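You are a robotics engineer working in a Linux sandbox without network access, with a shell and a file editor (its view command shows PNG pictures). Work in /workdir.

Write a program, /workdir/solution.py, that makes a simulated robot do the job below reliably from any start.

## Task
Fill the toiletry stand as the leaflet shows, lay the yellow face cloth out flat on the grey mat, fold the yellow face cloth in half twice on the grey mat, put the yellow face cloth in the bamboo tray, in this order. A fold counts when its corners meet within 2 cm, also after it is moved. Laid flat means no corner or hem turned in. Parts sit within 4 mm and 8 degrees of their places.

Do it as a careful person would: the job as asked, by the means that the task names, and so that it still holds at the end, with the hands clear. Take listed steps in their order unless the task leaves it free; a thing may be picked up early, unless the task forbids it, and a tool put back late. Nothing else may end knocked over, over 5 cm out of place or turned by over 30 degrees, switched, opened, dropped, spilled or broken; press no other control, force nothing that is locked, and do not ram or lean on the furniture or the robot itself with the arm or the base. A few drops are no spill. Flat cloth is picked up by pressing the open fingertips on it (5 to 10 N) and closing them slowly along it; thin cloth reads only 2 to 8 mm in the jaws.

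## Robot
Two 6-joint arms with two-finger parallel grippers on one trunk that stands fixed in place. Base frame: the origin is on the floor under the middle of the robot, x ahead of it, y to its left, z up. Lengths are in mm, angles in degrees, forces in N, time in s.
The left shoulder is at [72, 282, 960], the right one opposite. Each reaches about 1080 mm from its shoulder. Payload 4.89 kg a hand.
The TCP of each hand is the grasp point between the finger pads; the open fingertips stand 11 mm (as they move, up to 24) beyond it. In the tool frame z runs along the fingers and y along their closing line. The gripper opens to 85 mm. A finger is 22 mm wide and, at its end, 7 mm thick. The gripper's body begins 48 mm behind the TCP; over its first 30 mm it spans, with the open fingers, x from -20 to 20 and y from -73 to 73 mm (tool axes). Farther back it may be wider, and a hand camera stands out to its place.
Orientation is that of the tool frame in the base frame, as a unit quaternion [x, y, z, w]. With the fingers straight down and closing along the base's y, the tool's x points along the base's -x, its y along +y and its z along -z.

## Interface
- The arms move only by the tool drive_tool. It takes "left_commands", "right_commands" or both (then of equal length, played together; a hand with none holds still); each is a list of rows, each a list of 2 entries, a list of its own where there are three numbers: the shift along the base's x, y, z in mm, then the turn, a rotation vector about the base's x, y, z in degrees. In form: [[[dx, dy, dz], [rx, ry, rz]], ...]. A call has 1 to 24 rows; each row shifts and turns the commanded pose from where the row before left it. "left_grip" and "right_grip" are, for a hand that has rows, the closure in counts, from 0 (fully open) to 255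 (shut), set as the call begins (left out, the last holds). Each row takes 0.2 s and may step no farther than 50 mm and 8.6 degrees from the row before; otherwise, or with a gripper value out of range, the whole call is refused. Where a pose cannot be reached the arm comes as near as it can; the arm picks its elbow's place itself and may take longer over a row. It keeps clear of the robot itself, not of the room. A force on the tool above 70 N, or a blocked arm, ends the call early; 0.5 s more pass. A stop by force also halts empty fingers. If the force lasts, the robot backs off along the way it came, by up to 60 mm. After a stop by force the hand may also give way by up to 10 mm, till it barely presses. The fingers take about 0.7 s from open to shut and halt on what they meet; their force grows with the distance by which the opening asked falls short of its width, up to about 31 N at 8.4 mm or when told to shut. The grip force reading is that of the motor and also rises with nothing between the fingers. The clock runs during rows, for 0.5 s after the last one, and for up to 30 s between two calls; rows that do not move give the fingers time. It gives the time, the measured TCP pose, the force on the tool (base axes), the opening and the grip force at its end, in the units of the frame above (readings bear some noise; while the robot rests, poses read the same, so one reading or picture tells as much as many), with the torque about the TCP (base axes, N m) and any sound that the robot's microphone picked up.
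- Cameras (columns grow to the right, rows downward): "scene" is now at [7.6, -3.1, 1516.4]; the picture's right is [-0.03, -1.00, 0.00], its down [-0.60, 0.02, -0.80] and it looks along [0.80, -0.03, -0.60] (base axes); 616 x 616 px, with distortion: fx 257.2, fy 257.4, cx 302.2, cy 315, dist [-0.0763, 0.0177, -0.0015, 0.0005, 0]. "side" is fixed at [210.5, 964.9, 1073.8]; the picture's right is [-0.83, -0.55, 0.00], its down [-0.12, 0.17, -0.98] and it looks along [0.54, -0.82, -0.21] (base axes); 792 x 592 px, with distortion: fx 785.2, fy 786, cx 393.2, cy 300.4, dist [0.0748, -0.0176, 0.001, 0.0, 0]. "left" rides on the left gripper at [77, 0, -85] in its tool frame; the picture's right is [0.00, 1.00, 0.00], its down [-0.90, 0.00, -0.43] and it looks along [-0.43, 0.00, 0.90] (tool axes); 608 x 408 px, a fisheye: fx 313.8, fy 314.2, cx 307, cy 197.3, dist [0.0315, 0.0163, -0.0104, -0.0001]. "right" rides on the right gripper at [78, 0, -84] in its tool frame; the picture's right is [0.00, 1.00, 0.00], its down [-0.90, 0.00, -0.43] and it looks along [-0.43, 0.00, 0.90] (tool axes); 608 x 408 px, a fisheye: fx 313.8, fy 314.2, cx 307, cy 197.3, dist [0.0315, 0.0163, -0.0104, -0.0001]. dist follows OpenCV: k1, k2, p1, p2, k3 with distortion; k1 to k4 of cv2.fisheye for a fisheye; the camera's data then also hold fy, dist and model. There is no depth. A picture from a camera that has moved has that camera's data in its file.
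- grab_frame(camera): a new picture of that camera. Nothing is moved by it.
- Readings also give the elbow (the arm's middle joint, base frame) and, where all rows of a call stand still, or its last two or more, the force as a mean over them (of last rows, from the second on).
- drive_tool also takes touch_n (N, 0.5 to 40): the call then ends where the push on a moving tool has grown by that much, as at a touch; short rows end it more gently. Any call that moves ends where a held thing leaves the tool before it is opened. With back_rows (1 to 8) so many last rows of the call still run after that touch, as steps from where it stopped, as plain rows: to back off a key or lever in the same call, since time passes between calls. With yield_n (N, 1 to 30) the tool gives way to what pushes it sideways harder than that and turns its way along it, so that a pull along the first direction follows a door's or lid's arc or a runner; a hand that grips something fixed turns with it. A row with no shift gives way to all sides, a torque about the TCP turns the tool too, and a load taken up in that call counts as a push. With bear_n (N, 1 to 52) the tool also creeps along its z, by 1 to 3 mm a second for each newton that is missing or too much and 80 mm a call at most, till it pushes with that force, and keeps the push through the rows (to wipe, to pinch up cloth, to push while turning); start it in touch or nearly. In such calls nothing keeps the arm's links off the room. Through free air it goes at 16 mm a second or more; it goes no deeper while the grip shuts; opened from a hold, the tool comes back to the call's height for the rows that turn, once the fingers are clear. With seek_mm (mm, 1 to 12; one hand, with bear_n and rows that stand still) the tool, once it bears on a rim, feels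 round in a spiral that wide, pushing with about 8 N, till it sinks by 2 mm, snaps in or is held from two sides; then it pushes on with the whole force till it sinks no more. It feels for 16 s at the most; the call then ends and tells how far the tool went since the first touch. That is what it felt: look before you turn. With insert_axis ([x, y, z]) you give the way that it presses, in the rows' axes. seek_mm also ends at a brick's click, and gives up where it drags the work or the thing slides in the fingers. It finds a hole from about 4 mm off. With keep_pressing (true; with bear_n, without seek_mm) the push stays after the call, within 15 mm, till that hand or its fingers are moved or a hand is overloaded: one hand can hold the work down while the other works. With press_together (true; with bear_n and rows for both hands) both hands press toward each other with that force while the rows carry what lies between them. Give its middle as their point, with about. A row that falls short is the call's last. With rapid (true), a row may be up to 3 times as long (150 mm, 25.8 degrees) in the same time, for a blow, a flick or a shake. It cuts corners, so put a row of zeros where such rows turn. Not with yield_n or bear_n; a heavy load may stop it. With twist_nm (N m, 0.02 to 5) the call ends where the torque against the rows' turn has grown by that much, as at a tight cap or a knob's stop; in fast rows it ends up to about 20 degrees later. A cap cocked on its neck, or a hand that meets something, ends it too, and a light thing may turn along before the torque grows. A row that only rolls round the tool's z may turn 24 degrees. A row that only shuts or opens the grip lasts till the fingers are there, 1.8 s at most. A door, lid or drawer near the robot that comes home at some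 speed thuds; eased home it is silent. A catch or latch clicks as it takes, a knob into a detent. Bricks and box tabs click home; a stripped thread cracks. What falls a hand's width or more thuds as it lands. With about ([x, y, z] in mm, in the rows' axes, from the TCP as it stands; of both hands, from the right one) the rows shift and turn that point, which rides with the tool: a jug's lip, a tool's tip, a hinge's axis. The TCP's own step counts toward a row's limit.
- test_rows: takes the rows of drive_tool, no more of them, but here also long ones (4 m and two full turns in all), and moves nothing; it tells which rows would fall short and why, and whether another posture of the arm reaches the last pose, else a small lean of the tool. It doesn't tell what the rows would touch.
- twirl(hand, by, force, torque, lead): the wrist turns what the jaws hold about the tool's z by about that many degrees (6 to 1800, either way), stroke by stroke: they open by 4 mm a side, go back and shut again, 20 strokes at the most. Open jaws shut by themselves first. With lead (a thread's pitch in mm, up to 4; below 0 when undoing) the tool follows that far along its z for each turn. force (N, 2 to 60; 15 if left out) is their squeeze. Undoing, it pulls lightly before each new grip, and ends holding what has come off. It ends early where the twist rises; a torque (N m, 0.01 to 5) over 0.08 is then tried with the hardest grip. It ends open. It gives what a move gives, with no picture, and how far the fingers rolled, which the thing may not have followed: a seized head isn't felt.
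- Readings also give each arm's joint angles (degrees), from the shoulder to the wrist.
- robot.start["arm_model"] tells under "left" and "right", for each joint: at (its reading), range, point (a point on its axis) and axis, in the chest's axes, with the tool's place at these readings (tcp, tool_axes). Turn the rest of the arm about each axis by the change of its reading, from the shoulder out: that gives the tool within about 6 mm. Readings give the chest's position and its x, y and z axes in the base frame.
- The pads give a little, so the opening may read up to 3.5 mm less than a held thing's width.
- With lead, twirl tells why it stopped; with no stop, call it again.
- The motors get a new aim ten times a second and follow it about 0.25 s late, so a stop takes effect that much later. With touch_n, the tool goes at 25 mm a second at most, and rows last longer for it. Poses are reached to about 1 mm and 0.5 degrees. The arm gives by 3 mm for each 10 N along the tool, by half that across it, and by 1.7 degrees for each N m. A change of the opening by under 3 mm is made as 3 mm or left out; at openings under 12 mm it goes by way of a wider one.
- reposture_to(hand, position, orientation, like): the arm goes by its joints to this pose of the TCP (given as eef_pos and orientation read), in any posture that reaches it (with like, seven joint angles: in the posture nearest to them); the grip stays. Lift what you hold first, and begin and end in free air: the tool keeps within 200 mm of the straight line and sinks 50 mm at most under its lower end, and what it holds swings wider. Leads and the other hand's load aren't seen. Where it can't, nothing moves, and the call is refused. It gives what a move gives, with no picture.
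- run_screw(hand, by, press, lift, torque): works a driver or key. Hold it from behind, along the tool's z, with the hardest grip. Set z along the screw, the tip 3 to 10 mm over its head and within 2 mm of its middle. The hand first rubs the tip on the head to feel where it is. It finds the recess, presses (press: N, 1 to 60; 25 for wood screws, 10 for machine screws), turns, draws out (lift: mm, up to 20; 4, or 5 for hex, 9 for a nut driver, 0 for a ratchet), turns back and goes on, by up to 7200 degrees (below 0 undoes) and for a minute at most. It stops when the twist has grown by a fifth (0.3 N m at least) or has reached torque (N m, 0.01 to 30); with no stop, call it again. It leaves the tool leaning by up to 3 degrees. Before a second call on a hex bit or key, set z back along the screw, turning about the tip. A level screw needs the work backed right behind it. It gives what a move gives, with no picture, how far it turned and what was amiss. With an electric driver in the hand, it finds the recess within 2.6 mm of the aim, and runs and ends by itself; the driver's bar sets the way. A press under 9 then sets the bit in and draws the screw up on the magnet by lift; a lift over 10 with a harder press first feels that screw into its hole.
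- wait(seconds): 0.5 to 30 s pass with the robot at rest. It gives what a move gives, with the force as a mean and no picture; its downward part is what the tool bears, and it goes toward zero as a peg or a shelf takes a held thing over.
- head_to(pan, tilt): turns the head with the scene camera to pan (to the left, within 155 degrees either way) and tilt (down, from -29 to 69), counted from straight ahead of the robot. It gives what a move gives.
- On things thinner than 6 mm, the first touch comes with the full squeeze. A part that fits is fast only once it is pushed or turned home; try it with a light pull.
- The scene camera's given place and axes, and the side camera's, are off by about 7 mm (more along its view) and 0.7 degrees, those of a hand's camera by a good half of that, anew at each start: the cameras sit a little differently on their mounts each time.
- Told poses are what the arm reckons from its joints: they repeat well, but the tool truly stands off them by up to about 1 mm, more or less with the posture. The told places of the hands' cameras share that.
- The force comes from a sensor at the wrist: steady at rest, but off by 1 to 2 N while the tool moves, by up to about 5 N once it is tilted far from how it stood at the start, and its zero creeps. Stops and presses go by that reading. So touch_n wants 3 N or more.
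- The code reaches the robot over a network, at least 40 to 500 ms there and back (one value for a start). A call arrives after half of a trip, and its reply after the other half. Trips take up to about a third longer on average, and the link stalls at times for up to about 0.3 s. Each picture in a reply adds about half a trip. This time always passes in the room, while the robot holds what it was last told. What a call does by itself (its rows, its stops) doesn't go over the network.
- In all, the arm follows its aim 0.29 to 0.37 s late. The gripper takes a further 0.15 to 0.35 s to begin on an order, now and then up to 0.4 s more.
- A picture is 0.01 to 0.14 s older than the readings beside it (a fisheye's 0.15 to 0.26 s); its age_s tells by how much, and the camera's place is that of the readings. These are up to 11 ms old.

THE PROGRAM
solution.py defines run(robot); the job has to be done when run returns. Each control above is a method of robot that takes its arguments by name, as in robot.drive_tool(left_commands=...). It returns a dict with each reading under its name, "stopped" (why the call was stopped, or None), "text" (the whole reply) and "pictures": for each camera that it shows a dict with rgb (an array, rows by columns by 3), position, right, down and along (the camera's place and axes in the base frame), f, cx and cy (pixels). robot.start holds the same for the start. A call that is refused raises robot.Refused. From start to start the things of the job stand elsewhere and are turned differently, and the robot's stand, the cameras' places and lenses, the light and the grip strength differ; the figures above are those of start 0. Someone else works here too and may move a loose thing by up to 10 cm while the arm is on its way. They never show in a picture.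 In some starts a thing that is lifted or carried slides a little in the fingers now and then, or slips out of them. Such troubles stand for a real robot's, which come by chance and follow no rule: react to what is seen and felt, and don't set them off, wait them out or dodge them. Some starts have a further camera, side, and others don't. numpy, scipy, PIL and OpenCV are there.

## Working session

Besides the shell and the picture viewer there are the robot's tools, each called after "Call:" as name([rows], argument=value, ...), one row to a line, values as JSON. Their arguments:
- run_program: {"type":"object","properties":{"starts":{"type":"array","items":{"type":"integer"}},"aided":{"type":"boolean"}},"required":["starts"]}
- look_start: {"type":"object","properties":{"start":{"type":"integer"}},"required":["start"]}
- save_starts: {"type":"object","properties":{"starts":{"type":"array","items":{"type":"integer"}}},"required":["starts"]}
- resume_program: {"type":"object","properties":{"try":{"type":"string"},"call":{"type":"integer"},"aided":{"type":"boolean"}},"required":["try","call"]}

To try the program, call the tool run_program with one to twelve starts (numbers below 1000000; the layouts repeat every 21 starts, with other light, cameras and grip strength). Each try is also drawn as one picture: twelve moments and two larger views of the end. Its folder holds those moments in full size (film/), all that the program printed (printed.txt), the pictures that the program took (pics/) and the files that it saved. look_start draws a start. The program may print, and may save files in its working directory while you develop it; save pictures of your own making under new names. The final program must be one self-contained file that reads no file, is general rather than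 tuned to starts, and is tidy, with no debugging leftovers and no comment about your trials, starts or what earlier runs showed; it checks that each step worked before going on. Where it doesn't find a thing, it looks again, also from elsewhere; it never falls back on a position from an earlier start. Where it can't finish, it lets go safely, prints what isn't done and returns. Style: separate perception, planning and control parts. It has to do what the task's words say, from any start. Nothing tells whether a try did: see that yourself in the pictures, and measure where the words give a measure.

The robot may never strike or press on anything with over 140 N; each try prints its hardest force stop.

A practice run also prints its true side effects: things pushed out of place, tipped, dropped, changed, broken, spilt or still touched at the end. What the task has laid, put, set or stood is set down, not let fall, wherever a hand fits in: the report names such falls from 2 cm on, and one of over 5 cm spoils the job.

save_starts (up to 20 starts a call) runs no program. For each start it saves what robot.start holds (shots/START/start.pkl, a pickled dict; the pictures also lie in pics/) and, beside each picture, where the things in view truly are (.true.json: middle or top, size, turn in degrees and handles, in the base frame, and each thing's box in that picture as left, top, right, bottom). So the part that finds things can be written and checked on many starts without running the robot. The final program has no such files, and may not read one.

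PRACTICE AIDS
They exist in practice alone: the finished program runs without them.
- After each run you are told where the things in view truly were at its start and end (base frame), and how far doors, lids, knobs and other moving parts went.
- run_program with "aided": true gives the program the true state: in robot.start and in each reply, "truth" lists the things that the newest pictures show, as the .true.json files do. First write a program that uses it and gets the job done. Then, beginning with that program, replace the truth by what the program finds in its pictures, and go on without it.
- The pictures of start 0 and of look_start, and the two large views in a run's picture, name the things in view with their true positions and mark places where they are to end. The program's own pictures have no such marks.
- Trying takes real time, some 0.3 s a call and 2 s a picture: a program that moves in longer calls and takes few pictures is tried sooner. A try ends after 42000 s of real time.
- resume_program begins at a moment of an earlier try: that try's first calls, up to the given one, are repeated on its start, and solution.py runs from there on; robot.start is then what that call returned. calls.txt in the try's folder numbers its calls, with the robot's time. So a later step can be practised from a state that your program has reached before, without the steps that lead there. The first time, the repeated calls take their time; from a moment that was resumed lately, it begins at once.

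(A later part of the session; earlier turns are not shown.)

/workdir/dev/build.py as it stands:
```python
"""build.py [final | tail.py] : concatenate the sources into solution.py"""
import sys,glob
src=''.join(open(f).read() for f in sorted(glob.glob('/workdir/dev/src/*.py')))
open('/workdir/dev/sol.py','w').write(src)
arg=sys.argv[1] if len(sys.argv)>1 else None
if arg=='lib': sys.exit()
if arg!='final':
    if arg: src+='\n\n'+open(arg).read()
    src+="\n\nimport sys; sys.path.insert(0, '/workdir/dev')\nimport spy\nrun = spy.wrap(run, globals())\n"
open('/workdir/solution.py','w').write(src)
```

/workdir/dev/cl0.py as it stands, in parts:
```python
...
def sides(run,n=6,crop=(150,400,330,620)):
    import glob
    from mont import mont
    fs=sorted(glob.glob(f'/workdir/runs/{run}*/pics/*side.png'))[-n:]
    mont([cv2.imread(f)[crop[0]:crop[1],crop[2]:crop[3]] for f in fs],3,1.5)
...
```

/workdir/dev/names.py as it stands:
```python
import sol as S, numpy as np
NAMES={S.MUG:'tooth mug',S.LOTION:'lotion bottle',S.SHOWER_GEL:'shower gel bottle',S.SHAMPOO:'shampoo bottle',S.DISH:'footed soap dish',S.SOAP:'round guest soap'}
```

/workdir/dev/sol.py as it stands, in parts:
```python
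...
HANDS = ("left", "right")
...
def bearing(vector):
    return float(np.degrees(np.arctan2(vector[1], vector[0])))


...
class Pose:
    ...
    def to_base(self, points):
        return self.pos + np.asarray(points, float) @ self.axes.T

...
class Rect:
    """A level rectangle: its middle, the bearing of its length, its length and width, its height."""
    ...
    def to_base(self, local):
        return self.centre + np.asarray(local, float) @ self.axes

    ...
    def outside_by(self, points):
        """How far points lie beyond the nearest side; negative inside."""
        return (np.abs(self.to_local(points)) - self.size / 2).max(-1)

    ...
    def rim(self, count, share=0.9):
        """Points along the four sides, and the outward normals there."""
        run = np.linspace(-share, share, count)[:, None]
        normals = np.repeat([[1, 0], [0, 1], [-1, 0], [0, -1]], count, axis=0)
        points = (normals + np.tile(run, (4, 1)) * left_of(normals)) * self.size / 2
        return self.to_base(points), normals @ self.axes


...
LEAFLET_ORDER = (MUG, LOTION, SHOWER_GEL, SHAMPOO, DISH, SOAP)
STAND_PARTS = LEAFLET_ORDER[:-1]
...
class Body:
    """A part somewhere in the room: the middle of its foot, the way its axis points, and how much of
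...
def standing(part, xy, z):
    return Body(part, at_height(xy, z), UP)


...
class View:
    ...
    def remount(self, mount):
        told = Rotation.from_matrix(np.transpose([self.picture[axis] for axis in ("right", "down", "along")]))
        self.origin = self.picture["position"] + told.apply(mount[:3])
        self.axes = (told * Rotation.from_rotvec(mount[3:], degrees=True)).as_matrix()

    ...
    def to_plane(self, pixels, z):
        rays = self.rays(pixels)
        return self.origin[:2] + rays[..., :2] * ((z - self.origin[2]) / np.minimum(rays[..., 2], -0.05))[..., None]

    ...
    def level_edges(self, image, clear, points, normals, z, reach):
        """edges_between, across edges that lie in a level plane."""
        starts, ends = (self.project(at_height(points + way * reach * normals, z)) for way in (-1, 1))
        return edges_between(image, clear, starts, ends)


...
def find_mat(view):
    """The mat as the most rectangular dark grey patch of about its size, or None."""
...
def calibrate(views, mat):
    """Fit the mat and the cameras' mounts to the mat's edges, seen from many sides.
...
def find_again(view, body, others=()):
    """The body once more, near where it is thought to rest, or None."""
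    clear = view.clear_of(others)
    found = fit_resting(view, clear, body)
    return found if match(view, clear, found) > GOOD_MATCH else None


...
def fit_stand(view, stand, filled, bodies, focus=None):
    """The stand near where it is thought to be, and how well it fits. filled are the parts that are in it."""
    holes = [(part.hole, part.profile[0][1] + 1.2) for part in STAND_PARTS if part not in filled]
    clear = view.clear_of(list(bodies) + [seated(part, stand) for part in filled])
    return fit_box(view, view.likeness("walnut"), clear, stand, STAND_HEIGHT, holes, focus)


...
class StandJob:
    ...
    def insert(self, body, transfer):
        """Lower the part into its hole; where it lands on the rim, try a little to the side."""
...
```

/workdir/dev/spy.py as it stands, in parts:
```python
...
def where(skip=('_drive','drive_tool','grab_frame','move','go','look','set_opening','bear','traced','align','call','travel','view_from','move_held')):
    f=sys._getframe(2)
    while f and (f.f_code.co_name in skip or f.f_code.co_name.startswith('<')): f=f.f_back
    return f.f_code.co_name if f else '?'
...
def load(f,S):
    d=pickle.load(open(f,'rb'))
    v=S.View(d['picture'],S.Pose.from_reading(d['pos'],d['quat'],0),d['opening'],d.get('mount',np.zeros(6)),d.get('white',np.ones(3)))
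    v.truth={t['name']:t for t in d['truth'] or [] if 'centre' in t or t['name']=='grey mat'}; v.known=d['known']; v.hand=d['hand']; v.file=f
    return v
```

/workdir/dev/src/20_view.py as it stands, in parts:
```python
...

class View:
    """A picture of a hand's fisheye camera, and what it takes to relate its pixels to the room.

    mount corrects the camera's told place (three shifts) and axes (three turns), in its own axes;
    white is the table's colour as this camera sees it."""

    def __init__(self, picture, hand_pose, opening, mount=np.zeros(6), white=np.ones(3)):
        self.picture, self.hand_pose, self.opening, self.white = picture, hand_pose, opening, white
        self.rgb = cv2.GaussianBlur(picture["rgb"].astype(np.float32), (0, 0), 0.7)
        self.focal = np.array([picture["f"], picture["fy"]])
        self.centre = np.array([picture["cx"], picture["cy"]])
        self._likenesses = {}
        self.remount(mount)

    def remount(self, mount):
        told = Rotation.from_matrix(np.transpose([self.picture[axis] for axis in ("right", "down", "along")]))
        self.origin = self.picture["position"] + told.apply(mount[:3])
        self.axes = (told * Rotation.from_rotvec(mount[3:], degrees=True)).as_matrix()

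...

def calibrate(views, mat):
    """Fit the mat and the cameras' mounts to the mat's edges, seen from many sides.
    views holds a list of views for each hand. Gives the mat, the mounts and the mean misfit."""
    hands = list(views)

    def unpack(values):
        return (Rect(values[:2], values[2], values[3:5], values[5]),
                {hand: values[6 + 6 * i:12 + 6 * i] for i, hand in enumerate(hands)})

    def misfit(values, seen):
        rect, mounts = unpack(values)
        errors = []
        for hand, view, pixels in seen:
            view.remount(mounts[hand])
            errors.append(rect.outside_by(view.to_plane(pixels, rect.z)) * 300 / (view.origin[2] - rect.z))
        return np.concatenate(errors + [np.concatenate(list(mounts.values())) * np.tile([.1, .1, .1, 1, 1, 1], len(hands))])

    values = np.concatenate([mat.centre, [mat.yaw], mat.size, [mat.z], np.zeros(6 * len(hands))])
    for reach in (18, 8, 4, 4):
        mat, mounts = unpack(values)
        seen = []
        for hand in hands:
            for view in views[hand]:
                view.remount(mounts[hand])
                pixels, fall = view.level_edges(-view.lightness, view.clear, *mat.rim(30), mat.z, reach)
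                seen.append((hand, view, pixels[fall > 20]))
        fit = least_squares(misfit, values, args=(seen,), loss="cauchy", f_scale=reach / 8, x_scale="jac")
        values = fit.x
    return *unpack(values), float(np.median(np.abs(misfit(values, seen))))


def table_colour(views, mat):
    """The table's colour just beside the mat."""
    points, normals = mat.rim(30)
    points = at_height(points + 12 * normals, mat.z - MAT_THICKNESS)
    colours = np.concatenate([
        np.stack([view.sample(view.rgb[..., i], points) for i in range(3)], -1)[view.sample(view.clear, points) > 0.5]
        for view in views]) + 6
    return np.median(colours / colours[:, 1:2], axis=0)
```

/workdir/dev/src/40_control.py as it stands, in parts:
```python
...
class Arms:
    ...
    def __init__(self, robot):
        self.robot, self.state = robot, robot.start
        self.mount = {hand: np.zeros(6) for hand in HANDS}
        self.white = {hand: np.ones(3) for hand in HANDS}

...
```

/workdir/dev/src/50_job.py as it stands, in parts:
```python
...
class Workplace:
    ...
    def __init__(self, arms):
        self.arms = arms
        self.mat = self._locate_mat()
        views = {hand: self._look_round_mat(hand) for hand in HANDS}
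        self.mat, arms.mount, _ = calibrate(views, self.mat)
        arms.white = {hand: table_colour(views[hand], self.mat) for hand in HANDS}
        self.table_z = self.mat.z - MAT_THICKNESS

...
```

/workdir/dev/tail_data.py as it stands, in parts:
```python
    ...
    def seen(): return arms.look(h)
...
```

```bash
cd /workdir/runs && grep -v "find_part\|fit_b\|fit_r\|fit_stand" 022_start7/log.txt | awk '/inspect/{c++} c>=1' | head -48 | cut -c1-210; for s in 3 4 5 6 7 8 10 11; do echo -n "$s: "; tail -2 022_start$s/log.txt | head -1 | cut -c1-80; grep -c "insert.*touch_n" 022_start$s/log.txt; done | paste - -
```

```text
[36] inspect t=75 L[952.2 423.1 900.6] y30 l[0 0] F[-1 -1  0] w85.2 g0
[37] look left inspect
   > plan_transfer Transfer(Pose([956.3 425.1 784.9] y-45 l[ 0. -0.]), 77.00, -12.43)
[38] take t=80 L[956.4 425.6 845.2] y-45 l[0 0] F[ 0 -1  0] w77.3 g0
[39] look left take
   > find_again Body(mug, [954.9 425.5 742.1], [0. 0. 1.], 0.00)
[40] take t=84 L[954.9 425.4 784.2] y-45 l[0 0] F[ 1 -1  0] w77.3 g0 touch_n=8
[41] take t=86 L[954.9 425.2 785.1] y-45 l[0 0] F[0 0 3] w50.4 g24
[42] move_and_watch t=88 L[954.6 425.4 830.2] y-45 l[0 0] F[ 1 -1 -1] w50.4 g24
      T tooth mug [954.0, 426.0, 823.0] tilt 0
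[43] look left move_and_watch
   > find_in_hand Body(mug, [954.6 425.8 788.7], [-0. -0.  1.], 0.00)
[44] move_and_watch t=91 L[927.2 228.3 829.3] y-13 l[0 0] F[ 1 -1 -2] w50.4 g24
      T tooth mug [927.0, 229.0, 822.0] tilt 0
[45] look left move_and_watch
   > find_in_hand Body(mug, [927.  228.6 784. ], [ 0. -0.  1.], 0.00)
[46] move_and_watch t=93 L[926.2 228.1 829.1] y-13 l[0 0] F[ 0  0 -1] w50.4 g24
[47] look left move_and_watch
   > find_in_hand Body(mug, [926.  228.4 783.9], [ 0. -0.  1.], 0.00)
[48] insert t=94 L[926.4 229.6 815.5] y-12 l[0 0] F[ 0 -1 -1] w50.4 g24
      T tooth mug [926.0, 230.0, 808.0] tilt 0
[49] insert t=95 L[926.1 228.2 815.2] y-13 l[0 0] F[ 0 -1 -1] w50.4 g23
[50] insert t=97 L[926.6 228.8 806.2] y-13 l[0 0] F[0 0 0] w50.4 g24 touch_n=4 STOP stopped in row 6 (left hand): the force on the tool changed by as much as was asked; the commanded pose now li
      T tooth mug [926.0, 229.0, 799.0] tilt 0
[51] move_and_watch t=98 L[926.3 228.7 815. ] y-12 l[0 0] F[-1 -1 -1] w50.4 g24
      T tooth mug [926.0, 229.0, 807.0] tilt 0
[52] look left move_and_watch
   > find_in_hand Body(mug, [926.1 229.  759.4], [ 0. -0.  1.], 0.00)
[53] insert t=100 L[928.  228.8 826.2] y-13 l[0 0] F[ 0  0 -2] w50.4 g24
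      T tooth mug [928.0, 229.0, 819.0] tilt 0
[54] insert t=101 L[928.1 228.8 825.9] y-13 l[0 0] F[ 0  0 -2] w50.4 g23
[55] insert t=104 L[928.1 228.8 807.1] y-12 l[0 0] F[ 0 -1  1] w50.4 g24 touch_n=4 STOP stopped in row 11 (left hand): the force on the tool changed by as much as was asked; the commanded pose now l
      T tooth mug [928.0, 229.0, 800.0] tilt 0
[56] insert t=106 L[928.1 228.9 807. ] y-12 l[0 0] F[-2  0  7] w50.4 g23 yield_n=3 bear_n=8
[57] let_go t=108 L[928.1 228.9 807. ] y-12 l[0 0] F[ 0 -1  0] w65.3 g0
      T tooth mug [918.0, 234.0, 789.0] tilt 16
[58] let_go t=110 L[928.3 228.7 908.3] y-12 l[0 0] F[ 0 -1  0] w65.3 g0
[59] look left is_seated
   > find_seated Body(mug, [923.7 231.4 748.1], [0. 0. 1.], 16.00)
   > plan_transfer Transfer(Pose([804.5 386.1 787.6] y-3 l[ 0. -0.]), 56, -13.33)
[60] inspect t=113 L[804.1 386.4 902.4] y-3 l[0 1] F[0 0 0] w85.2 g0
[61] look left inspect
   > plan_transfer Transfer(Pose([804.3 386.4 787.6] y-3 l[ 0. -0.]), 56, -13.33)
[62] take t=116 L[804.3 385.6 847.2] y-3 l[0 0] F[ 1 -1  0] w56.4 g0
[63] look left take
   > find_again Body(lotion bottle, [805.  386.1 742.1], [0. 0. 1.], 0.00)
[64] take t=119 L[805.5 386.5 787.7] y-3 l[0 0] F[ 0 -1  0] w56.4 g0 touch_n=8
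[65] take t=121 L[805.3 386.5 787.9] y-3 l[0 0] F[ 0 -1  0] w30.0 g24
3: DONE	6
4: DONE	6
5: DONE	6
6: DONE	6
7: DONE	7
8: DONE	22
10: DONE	6
11: DONE	6
```

```bash
cd /workdir/runs && grep -h "calibrate" 022_start*/log.txt | cut -c1-250; grep -v "find_part\|fit_b\|fit_r" 022_start7/log.txt | grep -A3 "^\[47\]" | cut -c1-200; grep -v "find_part\|fit_b\|fit_r" 022_start8/log.txt | grep  "insert.*touch\|fit_stand\|find_seated\|find_again" | cut -c1-110 | tail -36
```

```text
   > calibrate (Rect([784.7  50.7], 0.02, [348.9 358.9], 741.99), {left:[-0.2 -0.1  2.4 -0.3 -0.  -0.1], right:[-3.1 -1.8 13.1  0.2  0.3 -0. ]}, 0.23) (1.3s)
   > calibrate (Rect([786.2   0. ], -0.12, [348.8 358.5], 742.68), {left:[ 2.9  3.7 -1.6 -0.1  0.1  0.6], right:[-0.  -1.4 12.6  0.3  0.3 -0. ]}, 0.25) (1.2s)
   > calibrate (Rect([785.    0.1], 0.05, [348.6 358.5], 743.41), {left:[-0.2  2.6 -2.6 -0.5  0.5 -0. ], right:[-1.8  2.5 -2.2 -0.5 -0.3 -0. ]}, 0.19) (1.0s)
   > calibrate (Rect([785.9  -0.5], 0.10, [349.  358.9], 742.40), {left:[-4.2 -0.3 -0.2  0.  -0.1 -0.1], right:[ 0.3 -2.1  0.5 -0.   0.1 -0.1]}, 0.17) (1.0s)
   > calibrate (Rect([785.3 -50.7], 0.07, [347.9 357.7], 743.29), {left:[ 1.3  0.7  7.9 -0.2  0.5 -0.1], right:[-1.2  3.1 -1.8 -0.2  0.4 -0.4]}, 0.20) (1.2s)
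   > calibrate (Rect([783.9  -0.1], -0.10, [346.7 356.9], 742.98), {left:[ 2.6  2.4  0.5 -0.2  0.8 -0.1], right:[ 0.6 -2.9  1.5  0.2  0.1  0.5]}, 0.25) (1.3s)
   > calibrate (Rect([785.4  -1.6], 0.01, [348.2 357.3], 745.15), {left:[-0.9  1.5 -8.7 -0.1  0.1  0.3], right:[-5.5 -0.8  1.  -0.2  0.3  0.1]}, 0.42) (3.2s)
   > calibrate (Rect([784.8   1.5], 0.08, [349.3 359.3], 740.65), {left:[-1.  -1.9 10.  -0.4  0.1 -0.2], right:[ 2.2 -2.9 -3.5  0.  -0.5  0.2]}, 0.32) (1.6s)
[47] look left move_and_watch
   > find_in_hand Body(mug, [926.  228.4 783.9], [ 0. -0.  1.], 0.00)
   > fit_stand (Rect([804.7 229.5], -0.23, [318.  72.], 764.15), 1.00)
[48] insert t=94 L[926.4 229.6 815.5] y-12 l[0 0] F[ 0 -1 -1] w50.4 g24
   > find_again Body(shower gel bottle, [782.7 555.3 737.7], [0. 0. 1.], 0.00)
   > fit_stand (Rect([793.7 246.8], 3.58, [318.  72.], 759.65), 1.00)
[86] insert t=150 L[799.8 247.4 789.3] y-13 l[0 0] F[0 0 1] w28.9 g31 touch_n=4 STOP stopped in row 11 (left h
   > fit_stand (Rect([793.2 246.9], 3.62, [318.  72.], 759.65), 1.00)
   > find_seated Body(shower gel bottle, [798.3 247.8 743.7], [0. 0. 1.], 16.00)
   > find_again Body(shampoo bottle, [835.2 383.2 737.7], [0. 0. 1.], 0.00)
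   > fit_stand (Rect([793.7 247.1], 3.60, [318.  72.], 759.65), 1.00)
[104] insert t=178 L[745.8 243.9 801.9] y-14 l[0 0] F[1 0 0] w29.6 g30 touch_n=4
   > fit_stand (Rect([793.6 247.1], 3.57, [318.  72.], 759.65), 1.00)
   > find_seated Body(shampoo bottle, [746.2 244.4 743.7], [0. 0. 1.], 16.00)
   > find_again Body(soap dish, [729.4 393.5 737.7], [0. 0. 1.], 0.00)
   > fit_stand (Rect([794.1 246.9], 3.58, [318.  72.], 759.65), 0.98)
[122] insert t=205 L[679.5 240.2 782. ] y-16 l[0 0] F[0 0 1] w57.3 g31 touch_n=4 STOP stopped in row 11 (left 
   > fit_stand (Rect([794.5 247.2], 3.60, [318.  72.], 759.65), 0.99)
   > find_seated Body(soap dish, [679.6 239.8 743.7], [0. 0. 1.], 16.00)
   > find_again Body(soap, [721.1 490.8 737.7], [0. 0. 1.], 0.00)
   > fit_stand (Rect([794.5 247.2], 3.63, [318.  72.], 759.65), 0.66)
[140] insert t=231 L[679.6 240.3 800.7] y-16 l[0 0] F[ 0 -1  1] w44.5 g30 touch_n=4 STOP stopped in row 6 (lef
[145] insert t=236 L[682.1 240.7 800.8] y-16 l[0 0] F[0 0 1] w44.5 g31 touch_n=4 STOP stopped in row 7 (left h
[150] insert t=242 L[679.8 242.5 800.6] y-16 l[0 0] F[1 0 1] w44.5 g31 touch_n=4 STOP stopped in row 7 (left h
[155] insert t=248 L[678.2 240.4 800.7] y-16 l[0 0] F[0 0 1] w44.5 g31 touch_n=4 STOP stopped in row 7 (left h
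[160] insert t=253 L[679.8 238.2 800.7] y-16 l[0 0] F[ 1 -1  2] w44.5 g31 touch_n=4 STOP stopped in row 7 (lef
[165] insert t=259 L[681.8 242.2 800.6] y-16 l[0 0] F[1 0 1] w44.5 g31 touch_n=4 STOP stopped in row 7 (left h
[170] insert t=264 L[678.  241.5 800.6] y-16 l[0 0] F[1 0 1] w44.5 g31 touch_n=4 STOP stopped in row 6 (left h
[175] insert t=270 L[678.4 238.1 800.8] y-16 l[0 0] F[1 0 2] w44.5 g30 touch_n=4 STOP stopped in row 7 (left h
[180] insert t=276 L[682.6 238.6 801.4] y-17 l[0 0] F[0 1 1] w44.5 g31 touch_n=4 STOP stopped in row 7 (left h
[185] insert t=281 L[683.8 239.7 801.4] y-16 l[0 0] F[1 0 1] w44.5 g30 touch_n=4 STOP stopped in row 7 (left h
[190] insert t=287 L[682.7 242.3 801.5] y-16 l[0 0] F[1 0 1] w44.5 g30 touch_n=4 STOP stopped in row 7 (left h
[195] insert t=292 L[680.2 243.7 801.9] y-16 l[0 0] F[1 0 1] w44.5 g31 touch_n=4 STOP stopped in row 7 (left h
[200] insert t=298 L[677.5 242.3 801.4] y-16 l[0 0] F[1 0 1] w44.5 g30 touch_n=4 STOP stopped in row 6 (left h
[205] insert t=303 L[676.5 240.2 800.6] y-17 l[0 0] F[1 0 1] w44.5 g30 touch_n=4 STOP stopped in row 7 (left h
[210] insert t=309 L[677.3 237.7 800.7] y-16 l[0 0] F[1 0 1] w44.5 g30 touch_n=4 STOP stopped in row 7 (left h
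[215] insert t=315 L[680.8 237.  800.5] y-16 l[0 0] F[0 0 1] w44.5 g31 touch_n=4 STOP stopped in row 7 (left h
[220] insert t=320 L[682.5 237.7 800.5] y-16 l[0 0] F[1 0 1] w44.5 g31 touch_n=4 STOP stopped in row 7 (left h
   > fit_stand (Rect([794.9 247.2], 3.65, [318.  72.], 759.65), 1.00)
   > find_seated Body(soap, [681.9 239.  769.2], [0. 0. 1.], 0.00)
```

```bash
cd /workdir/dev && cat > t_cal.py <<'E'
import glob,sol as S,spy,numpy as np,sys,pickle
np.set_printoptions(precision=1,suppress=True,linewidth=200)
def load(run):
    V=[spy.load(f,S) for f in sorted(glob.glob(run+'/v*.pkl'))[:13]]
    return V[0],{'left':V[1:7],'right':V[7:13]}
if __name__=='__main__':
  for s in sys.argv[1:]:
    v0,views=load('/workdir/runs/'+s)
    mat,mounts,err=S.calibrate(views,S.find_mat(v0)); print(s,mat,mounts,err)
    for h in views:
        for v in views[h]:
            v.remount(mounts[h]); px,fall=v.level_edges(-v.lightness,v.clear,*mat.rim(30),mat.z,4)
            e=np.where(fall>20,mat.outside_by(v.to_plane(px,mat.z)),np.nan).reshape(4,30)
            print(h,v.hand_pose.pos,round(v.hand_pose.yaw),np.nanmedian(e,1),np.isfinite(e).sum(1))
E
python3 t_cal.py 022_start7 022_start8 2>/dev/null; python3 - <<'E'
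import pickle
for s in (7,8,3,10):
    d=pickle.load(open(f'/workdir/shots/{s}/start.pkl','rb')); print(s,d['chest position'],d['chest axes'],{k:v for k,v in d['pictures']['left'].items() if k in('f','fy','cx','cy','dist')})
E
```

```text
022_start7 Rect(centre=array([785.4,  -1.6]), yaw=np.float64(0.0074887125624917665), size=array([348.2, 357.3]), z=np.float64(745.148066914296)) {'left': array([-0.9,  1.5, -8.7, -0.1,  0.1,  0.3]), 'right': array([-5.5, -0.8,  1. , -0.2,  0.3,  0.1])} 0.42201611950564305
left [ 673.9    9.2 1119. ] 0 [-0.7 -0.3  0.1  0.6] [30 30 30 30]
left [684.3  -0.5 932.4] 0 [-0.3 -0.4  0.   0.1] [28 18 30 18]
left [765.2 -51.2 993.6] 90 [-1.7 -1.   0.5  0.3] [24 26 24 30]
left [725.1  58.4 963.4] -45 [-0.1  0.2  0.2  0.9] [30 15 16 30]
left [ 784.5   99.7 1073. ] -90 [ 0.7 -1.  -1.   2.6] [24 30 30 30]
left [814.3  49.2 963.3] -150 [-0.2 -0.3  0.5  2.2] [21 25 25 21]
right [ 673.9  -10.2 1117.5] 0 [ 0.1  1.2  0.2 -0.2] [30 30 30 30]
right [684.6  -1.  933.6] 0 [ 0.1  2.2  0.  -1.4] [28 19 30 18]
right [763.6  49.9 992.7] -90 [ 0.   2.5 -0.1 -1.8] [25 30 23 26]
right [724.4 -60.3 963.6] 45 [-0.1  0.1  0.1 -0.4] [30 30 15 15]
right [ 783.7  -99.9 1072.8] 90 [ 0.9  1.2 -0.8 -0.4] [24 30 24 30]
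right [814.6 -50.4 963.2] 150 [ 0.6  2.3 -1.1 -1.3] [20 20 24 25]
022_start8 Rect(centre=array([784.8,   1.5]), yaw=np.float64(0.08437191755086915), size=array([349.3, 359.3]), z=np.float64(740.6540712385374)) {'left': array([-1. , -1.9, 10. , -0.4,  0.1, -0.2]), 'right': array([ 2.2, -2.9, -3.5,  0. , -0.5,  0.2])} 0.31903889433844007
left [ 670.2   12.3 1118.4] 0 [ 0.2 -0.  -0.5  0.1] [30 30 30 30]
left [680.5   2.7 932.5] 0 [ 0.3  0.4 -0.1 -0.5] [28 19 30 19]
left [759.5 -48.3 993.6] 90 [ 0.3  1.1 -0.1 -0.4] [26 25 23  8]
left [719.9  62.  963.8] -45 [-0.3 -0.1 -0.6 -0.2] [30 15 15 30]
left [ 779.9  101.5 1072.4] -90 [-0.   1.  -0.2 -1. ] [24 30 24 30]
left [810.3  52.2 963.2] -150 [ 0.2  0.3  0.2 -0.2] [19 24 25 21]
right [ 670.6   -7.9 1117.5] 0 [-0.3 -0.6 -0.1  0.4] [30 30 30 30]
right [679.9   2.2 933. ] 0 [ 0.2 -0.4  0.1  0.2] [29 18 30 18]
right [760.3  51.5 993.2] -90 [-0.3 -1.6 -0.   1.9] [25 30 23 26]
right [720.5 -58.5 963.3] 45 [ 0.1  0.1  0.3 -0.1] [30 30 16 16]
right [ 780.4  -97.6 1072.7] 90 [-1.7 -0.2  1.5  0.5] [23 30 23 30]
right [809.8 -48.4 962.6] 150 [-1.8 -1.6  1.7  1.6] [20 21 25 25]
7 [0.1, 0.0, 960.0] [[1.0, 0.0, 0.0], [0.0, 1.0, 0.0], [0.0, 0.0, 1.0]] {'f': 313.8, 'cx': 307.0, 'cy': 197.3, 'fy': 314.2, 'dist': array([ 0.0315,  0.0163, -0.0104, -0.0001])}
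8 [-0.1, -0.1, 960.0] [[1.0, 0.0, 0.0], [0.0, 1.0, 0.0], [0.0, 0.0, 1.0]] {'f': 313.8, 'cx': 307.0, 'cy': 197.3, 'fy': 314.2, 'dist': array([ 0.0315,  0.0163, -0.0104, -0.0001])}
3 [0.1, 0.1, 960.2] [[1.0, 0.0004, 0.0], [-0.0004, 1.0, 0.0], [0.0, 0.0, 1.0]] {'f': 313.8, 'cx': 307.0, 'cy': 197.3, 'fy': 314.2, 'dist': array([ 0.0315,  0.0163, -0.0104, -0.0001])}
10 [-0.0, 0.0, 959.9] [[1.0, 0.0, 0.0], [0.0, 1.0, 0.0], [0.0, 0.0, 1.0]] {'f': 313.8, 'cx': 307.0, 'cy': 197.3, 'fy': 314.2, 'dist': array([ 0.0315,  0.0163, -0.0104, -0.0001])}
```

```bash
cd /workdir/dev && cat > t_cal2.py <<'E'
import glob,sol as S,spy,numpy as np,sys
from t_cal import load
from scipy.optimize import least_squares
from scipy.spatial.transform import Rotation as Rot
def apply(v,m):
    v.remount(m[:6])
    if len(m)>6:
        v.axes=Rot.from_rotvec([m[6],m[7],0],degrees=True).as_matrix()@v.axes
        v.focal=np.array([v.picture['f'],v.picture['fy']])*(1+m[8]/100)
def cal(views,mat,prior):
    vals=np.r_[mat.centre,mat.yaw,mat.size,mat.z,np.zeros(9)]
    def un(x): return S.Rect(x[:2],x[2],x[3:5],x[5]),x[6:]
    def mis(x,seen):
        r,m=un(x); e=[]
        for v,px in seen: apply(v,m); e.append(r.outside_by(v.to_plane(px,r.z))*300/(v.origin[2]-r.z))
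        return np.concatenate(e+[m*prior])
    for reach in (18,8,4,4):
        r,m=un(vals); seen=[]
        for v in views:
            apply(v,m); px,f=v.level_edges(-v.lightness,v.clear,*r.rim(30),r.z,reach); seen.append((v,px[f>20]))
        vals=least_squares(mis,vals,args=(seen,),loss='cauchy',f_scale=reach/8,x_scale='jac').x
    return vals,np.median(np.abs(mis(vals,seen)))
if __name__=='__main__':
  np.set_printoptions(precision=2,suppress=True,linewidth=200)
  for s in sys.argv[1:]:
    v0,views=load('/workdir/runs/'+s); mat=S.find_mat(v0)
    for h in views:
      for name,pr in (('plain',[30,30,30]),('tilt',[1,1,30]),('focal',[30,30,1]),('both',[1,1,1])):
        x,e=cal(views[h],mat,np.r_[.1,.1,.1,1,1,1,pr]); print(s[9:],h[0],name,x[[0,1,3,4,5]].round(1),x[6:],round(e,2))
E
python3 t_cal2.py 022_start7 022_start8 022_start10 2>/dev/null
```

```text
7 l plain [785.4  -0.7 348.3 358.2 743.2] [ 1.15  1.43 -7.59  0.05 -0.18  0.29  0.24 -0.03  0.  ] 0.17
7 l tilt [785.4  -0.7 348.3 358.2 743.2] [ 1.16  1.47 -7.61  0.06 -0.18  0.29  0.24 -0.04  0.  ] 0.17
7 l focal [785.3  -0.7 348.2 358.1 743.3] [ 1.18  1.48 -7.91  0.05 -0.18  0.29  0.24 -0.03  0.08] 0.17
7 l both [785.4  -0.7 348.2 358.1 743.3] [ 1.18  1.51 -7.87  0.06 -0.18  0.29  0.24 -0.04  0.07] 0.18
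7 r plain [785.5   0.4 348.7 358.6 743.2] [-6.51 -1.85  2.49 -0.3   0.45  0.27  0.04  0.05  0.  ] 0.15
7 r tilt [785.4   0.4 348.7 358.6 743.2] [-6.53 -1.86  2.46 -0.3   0.45  0.27  0.05  0.05  0.  ] 0.14
7 r focal [785.4   0.4 348.5 358.4 743.3] [-6.55 -1.75  2.02 -0.3   0.46  0.28  0.04  0.05  0.13] 0.15
7 r both [785.4   0.4 348.5 358.4 743.3] [-6.55 -1.76  2.   -0.31  0.46  0.28  0.05  0.06  0.13] 0.14
8 l plain [785.5   1.  349.1 359.3 741.7] [-1.39 -1.15  9.46 -0.37  0.17 -0.14 -0.11 -0.07  0.  ] 0.17
8 l tilt [785.5   1.  349.1 359.3 741.7] [-1.39 -1.13  9.44 -0.37  0.17 -0.14 -0.11 -0.08  0.  ] 0.17
8 l focal [785.4   1.  349.  359.1 741.8] [-1.37 -1.1   9.1  -0.37  0.17 -0.14 -0.11 -0.07  0.1 ] 0.18
8 l both [785.4   1.  349.  359.2 741.8] [-1.38 -1.08  9.12 -0.37  0.17 -0.14 -0.11 -0.07  0.09] 0.17
8 r plain [784.2   0.3 348.6 358.7 742.4] [ 1.88 -2.13 -4.71  0.11 -0.54  0.28  0.01 -0.03  0.  ] 0.14
8 r tilt [784.3   0.3 348.7 358.7 742.4] [ 1.89 -2.11 -4.74  0.12 -0.54  0.28  0.01 -0.04  0.  ] 0.14
8 r focal [784.1   0.2 348.4 358.4 742.6] [ 1.84 -2.03 -5.22  0.11 -0.53  0.28  0.   -0.02  0.14] 0.13
8 r both [784.2   0.3 348.4 358.5 742.6] [ 1.85 -2.02 -5.18  0.12 -0.54  0.28  0.01 -0.03  0.12] 0.13
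10 l plain [784.8  50.5 349.3 359.4 742.4] [-0.49  0.17  1.65 -0.25  0.02 -0.1  -0.07 -0.    0.  ] 0.14
10 l tilt [784.9  50.4 349.3 359.4 742.4] [-0.51  0.19  1.64 -0.25  0.02 -0.1  -0.08 -0.01  0.  ] 0.14
10 l focal [784.8  50.5 349.2 359.3 742.5] [-0.5   0.23  1.28 -0.26  0.02 -0.1  -0.07 -0.    0.09] 0.14
10 l both [784.8  50.4 349.2 359.3 742.5] [-0.5   0.25  1.28 -0.25  0.02 -0.1  -0.07 -0.    0.09] 0.14
10 r plain [784.9  50.1 349.3 358.6 742.8] [-3.05 -1.5  12.56  0.23  0.31 -0.06 -0.03 -0.01 -0.  ] 0.13
10 r tilt [788.5  50.2 356.2 358.3 742.5] [-3.   -1.42 13.11  0.26  0.31 -0.12 -0.02 -0.02  0.  ] 0.14
10 r focal [785.6  50.3 350.4 358.2 742.6] [-2.99 -1.41 13.03  0.26  0.31 -0.11 -0.01 -0.01  0.04] 0.13
10 r both [796.3  50.3 371.9 358.3 742.6] [-3.21 -1.39 12.92  0.26  0.34 -0.11 -0.02 -0.02  0.03] 0.13
```

```bash
cd /workdir/dev && python3 - <<'E'
s=open('src/20_view.py').read()
s=s.replace('''    mount corrects the camera's told place (three shifts) and axes (three turns), in its own axes;
    white is the table's colour as this camera sees it."""

    def __init__(self, picture, hand_pose, opening, mount=np.zeros(6), white=np.ones(3)):''','''    mount corrects the camera's told place and axes: three shifts and three turns in its own axes, then the
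    arm's tilt about the base's x and y. white is the table's colour as this camera sees it."""

    def __init__(self, picture, hand_pose, opening, mount, white):''')
s=s.replace('''        self.axes = (told * Rotation.from_rotvec(mount[3:], degrees=True)).as_matrix()''','''        turn, tilt = Rotation.from_rotvec([mount[3:6], [*mount[6:], 0]], degrees=True)
        self.axes = (tilt * told * turn).as_matrix()''')
s=s.replace('''class View:
    """A picture''','''MOUNT_SPREAD = np.array([10, 10, 10, 1, 1, 1, 0.5, 0.5])


class View:
    """A picture''')
old=s[s.index('def calibrate('):s.index('def table_colour')]
new='''def calibrate(views, mat):
    """Fit the mat and the cameras' mounts to the mat's edges, seen from many sides.
    views holds a list of views for each hand. Gives the mat and the mounts."""
    def unpack(values):
        return Rect(values[:2], values[2], values[3:5], values[5]), dict(zip(HANDS, np.split(values[6:], 2)))

    def misfit(values, seen):
        rect, mounts = unpack(values)
        errors = [mount / MOUNT_SPREAD for mount in mounts.values()]
        for hand, view, pixels in seen:
            view.remount(mounts[hand])
            errors.append(rect.outside_by(view.to_plane(pixels, rect.z)) * 300 / (view.origin[2] - rect.z))
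        return np.concatenate(errors)

    values = np.concatenate([mat.centre, [mat.yaw], mat.size, [mat.z], np.zeros(2 * len(MOUNT_SPREAD))])
    for reach in (18, 8, 4, 4):
        mat, mounts = unpack(values)
        seen = []
        for hand in HANDS:
            for view in views[hand]:
                view.remount(mounts[hand])
                pixels, fall = view.level_edges(-view.lightness, view.clear, *mat.rim(30), mat.z, reach)
                seen.append((hand, view, pixels[fall > 20]))
        values = least_squares(misfit, values, args=(seen,), loss="cauchy", f_scale=reach / 8, x_scale="jac").x
    return unpack(values)


'''
s=s.replace(old,new)
open('src/20_view.py','w').write(s)
s=open('src/40_control.py').read()
s=s.replace("{hand: np.zeros(6) for hand in HANDS}","{hand: np.zeros_like(MOUNT_SPREAD) for hand in HANDS}")
open('src/40_control.py','w').write(s)
s=open('src/50_job.py').read()
s=s.replace("self.mat, arms.mount, _ =","self.mat, arms.mount =")
open('src/50_job.py','w').write(s)
s=open('spy.py').read()
s=s.replace("d.get('mount',np.zeros(6))","np.r_[d.get('mount',np.zeros(6)),0,0][:8]")
open('spy.py','w').write(s)
E
python3 build.py lib; cat > t_cal3.py <<'E'
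import glob,sol as S,spy,numpy as np,sys
from t_cal import load
from names import *
np.set_printoptions(precision=1,suppress=True,linewidth=200)
for run in sorted(glob.glob('/workdir/runs/022_start*')):
    v0,views=load(run); mat,mounts=S.calibrate(views,S.find_mat(v0)); z=mat.z-3
    fs=sorted(glob.glob(run+'/v*.pkl')); V=[spy.load(f,S) for f in fs[13:]]
    for v in V: v.remount(mounts['left'])
    end=V[-1].known; t=end['toiletry stand']
    P=np.array([end[NAMES[p]]['centre'][:2] for p in S.STAND_PARTS[1:]]); H=np.array([p.hole for p in S.STAND_PARTS[1:]])
    k=np.polyfit(H,P,1); st=S.Rect(k[1],S.bearing(k[0]),S.STAND_SIZE,z+22)
    E=[];i=0
    for n,v in enumerate(V):
        if 'take' in v.file and i<5:
            p=S.LEAFLET_ORDER[i]; c=np.array(v.known[NAMES[p]]['centre'][:2]); b=S.find_again(v,S.standing(p,c,z))
            w=V[n+3]; tg=st.to_base([p.hole,0]); hb=S.Body(p,np.array(w.known[NAMES[p]]['centre'])-[0,0,p.height/2],S.UP)
            s2,q=S.fit_stand(w,st,S.LEAFLET_ORDER[:i],[hb],tg)
            E.append(np.r_[b.foot[:2]-c,s2.to_base([p.hole,0])-tg]); i+=1
    print(run[18:],mat.centre,round(mat.z,1),mounts['left'][6:].round(2),mounts['right'][6:].round(2),'part/hole',np.mean(E,0),np.std(E,0))
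E
python3 t_cal3.py
```

```text
start10 [784.7  50.4] 742.7 [-0.1  0. ] [ 0. -0.] part/hole [ 0.5  0.1  0.6 -0.1] [0.6 0.2 0.3 0.1]
start11 [785.   -0.3] 742.7 [-0.1  0.1] [-0.   0.2] part/hole [ 0.5 -0.3  0.7  0.1] [0.5 0.1 0.2 0.7]
start3 [784.8   0.4] 742.9 [0.1 0. ] [0. 0.] part/hole [0.6 0.3 0.4 0.3] [0.5 0.3 0.2 0.6]
start4 [785.7  -0.2] 742.7 [0. 0.] [0.1 0. ] part/hole [ 0.9  0.3  1.  -0.1] [0.5 0.3 0.4 0.8]
start5 [784.8 -50.4] 743.4 [0. 0.] [0.  0.1] part/hole [ 0.7 -0.9  0.7 -0.3] [0.6 0.5 0.2 0.4]
start6 [784.6   0.1] 742.1 [ 0.1 -0.1] [-0.  -0.1] part/hole [ 1.2  0.   1.1 -0.1] [0.5 0.3 0.3 0.5]
start7 [785.3  -0.1] 743.3 [ 0.3 -0. ] [-0.   0.1] part/hole [ 1.4 -0.4  0.8 -0.2] [0.2 0.3 0.3 0.1]
start8 [784.9   0.7] 741.9 [-0.1 -0. ] [ 0.1 -0.1] part/hole [-0.1  0.9 -0.1  0.5] [0.5 0.2 0.3 0.3]
```

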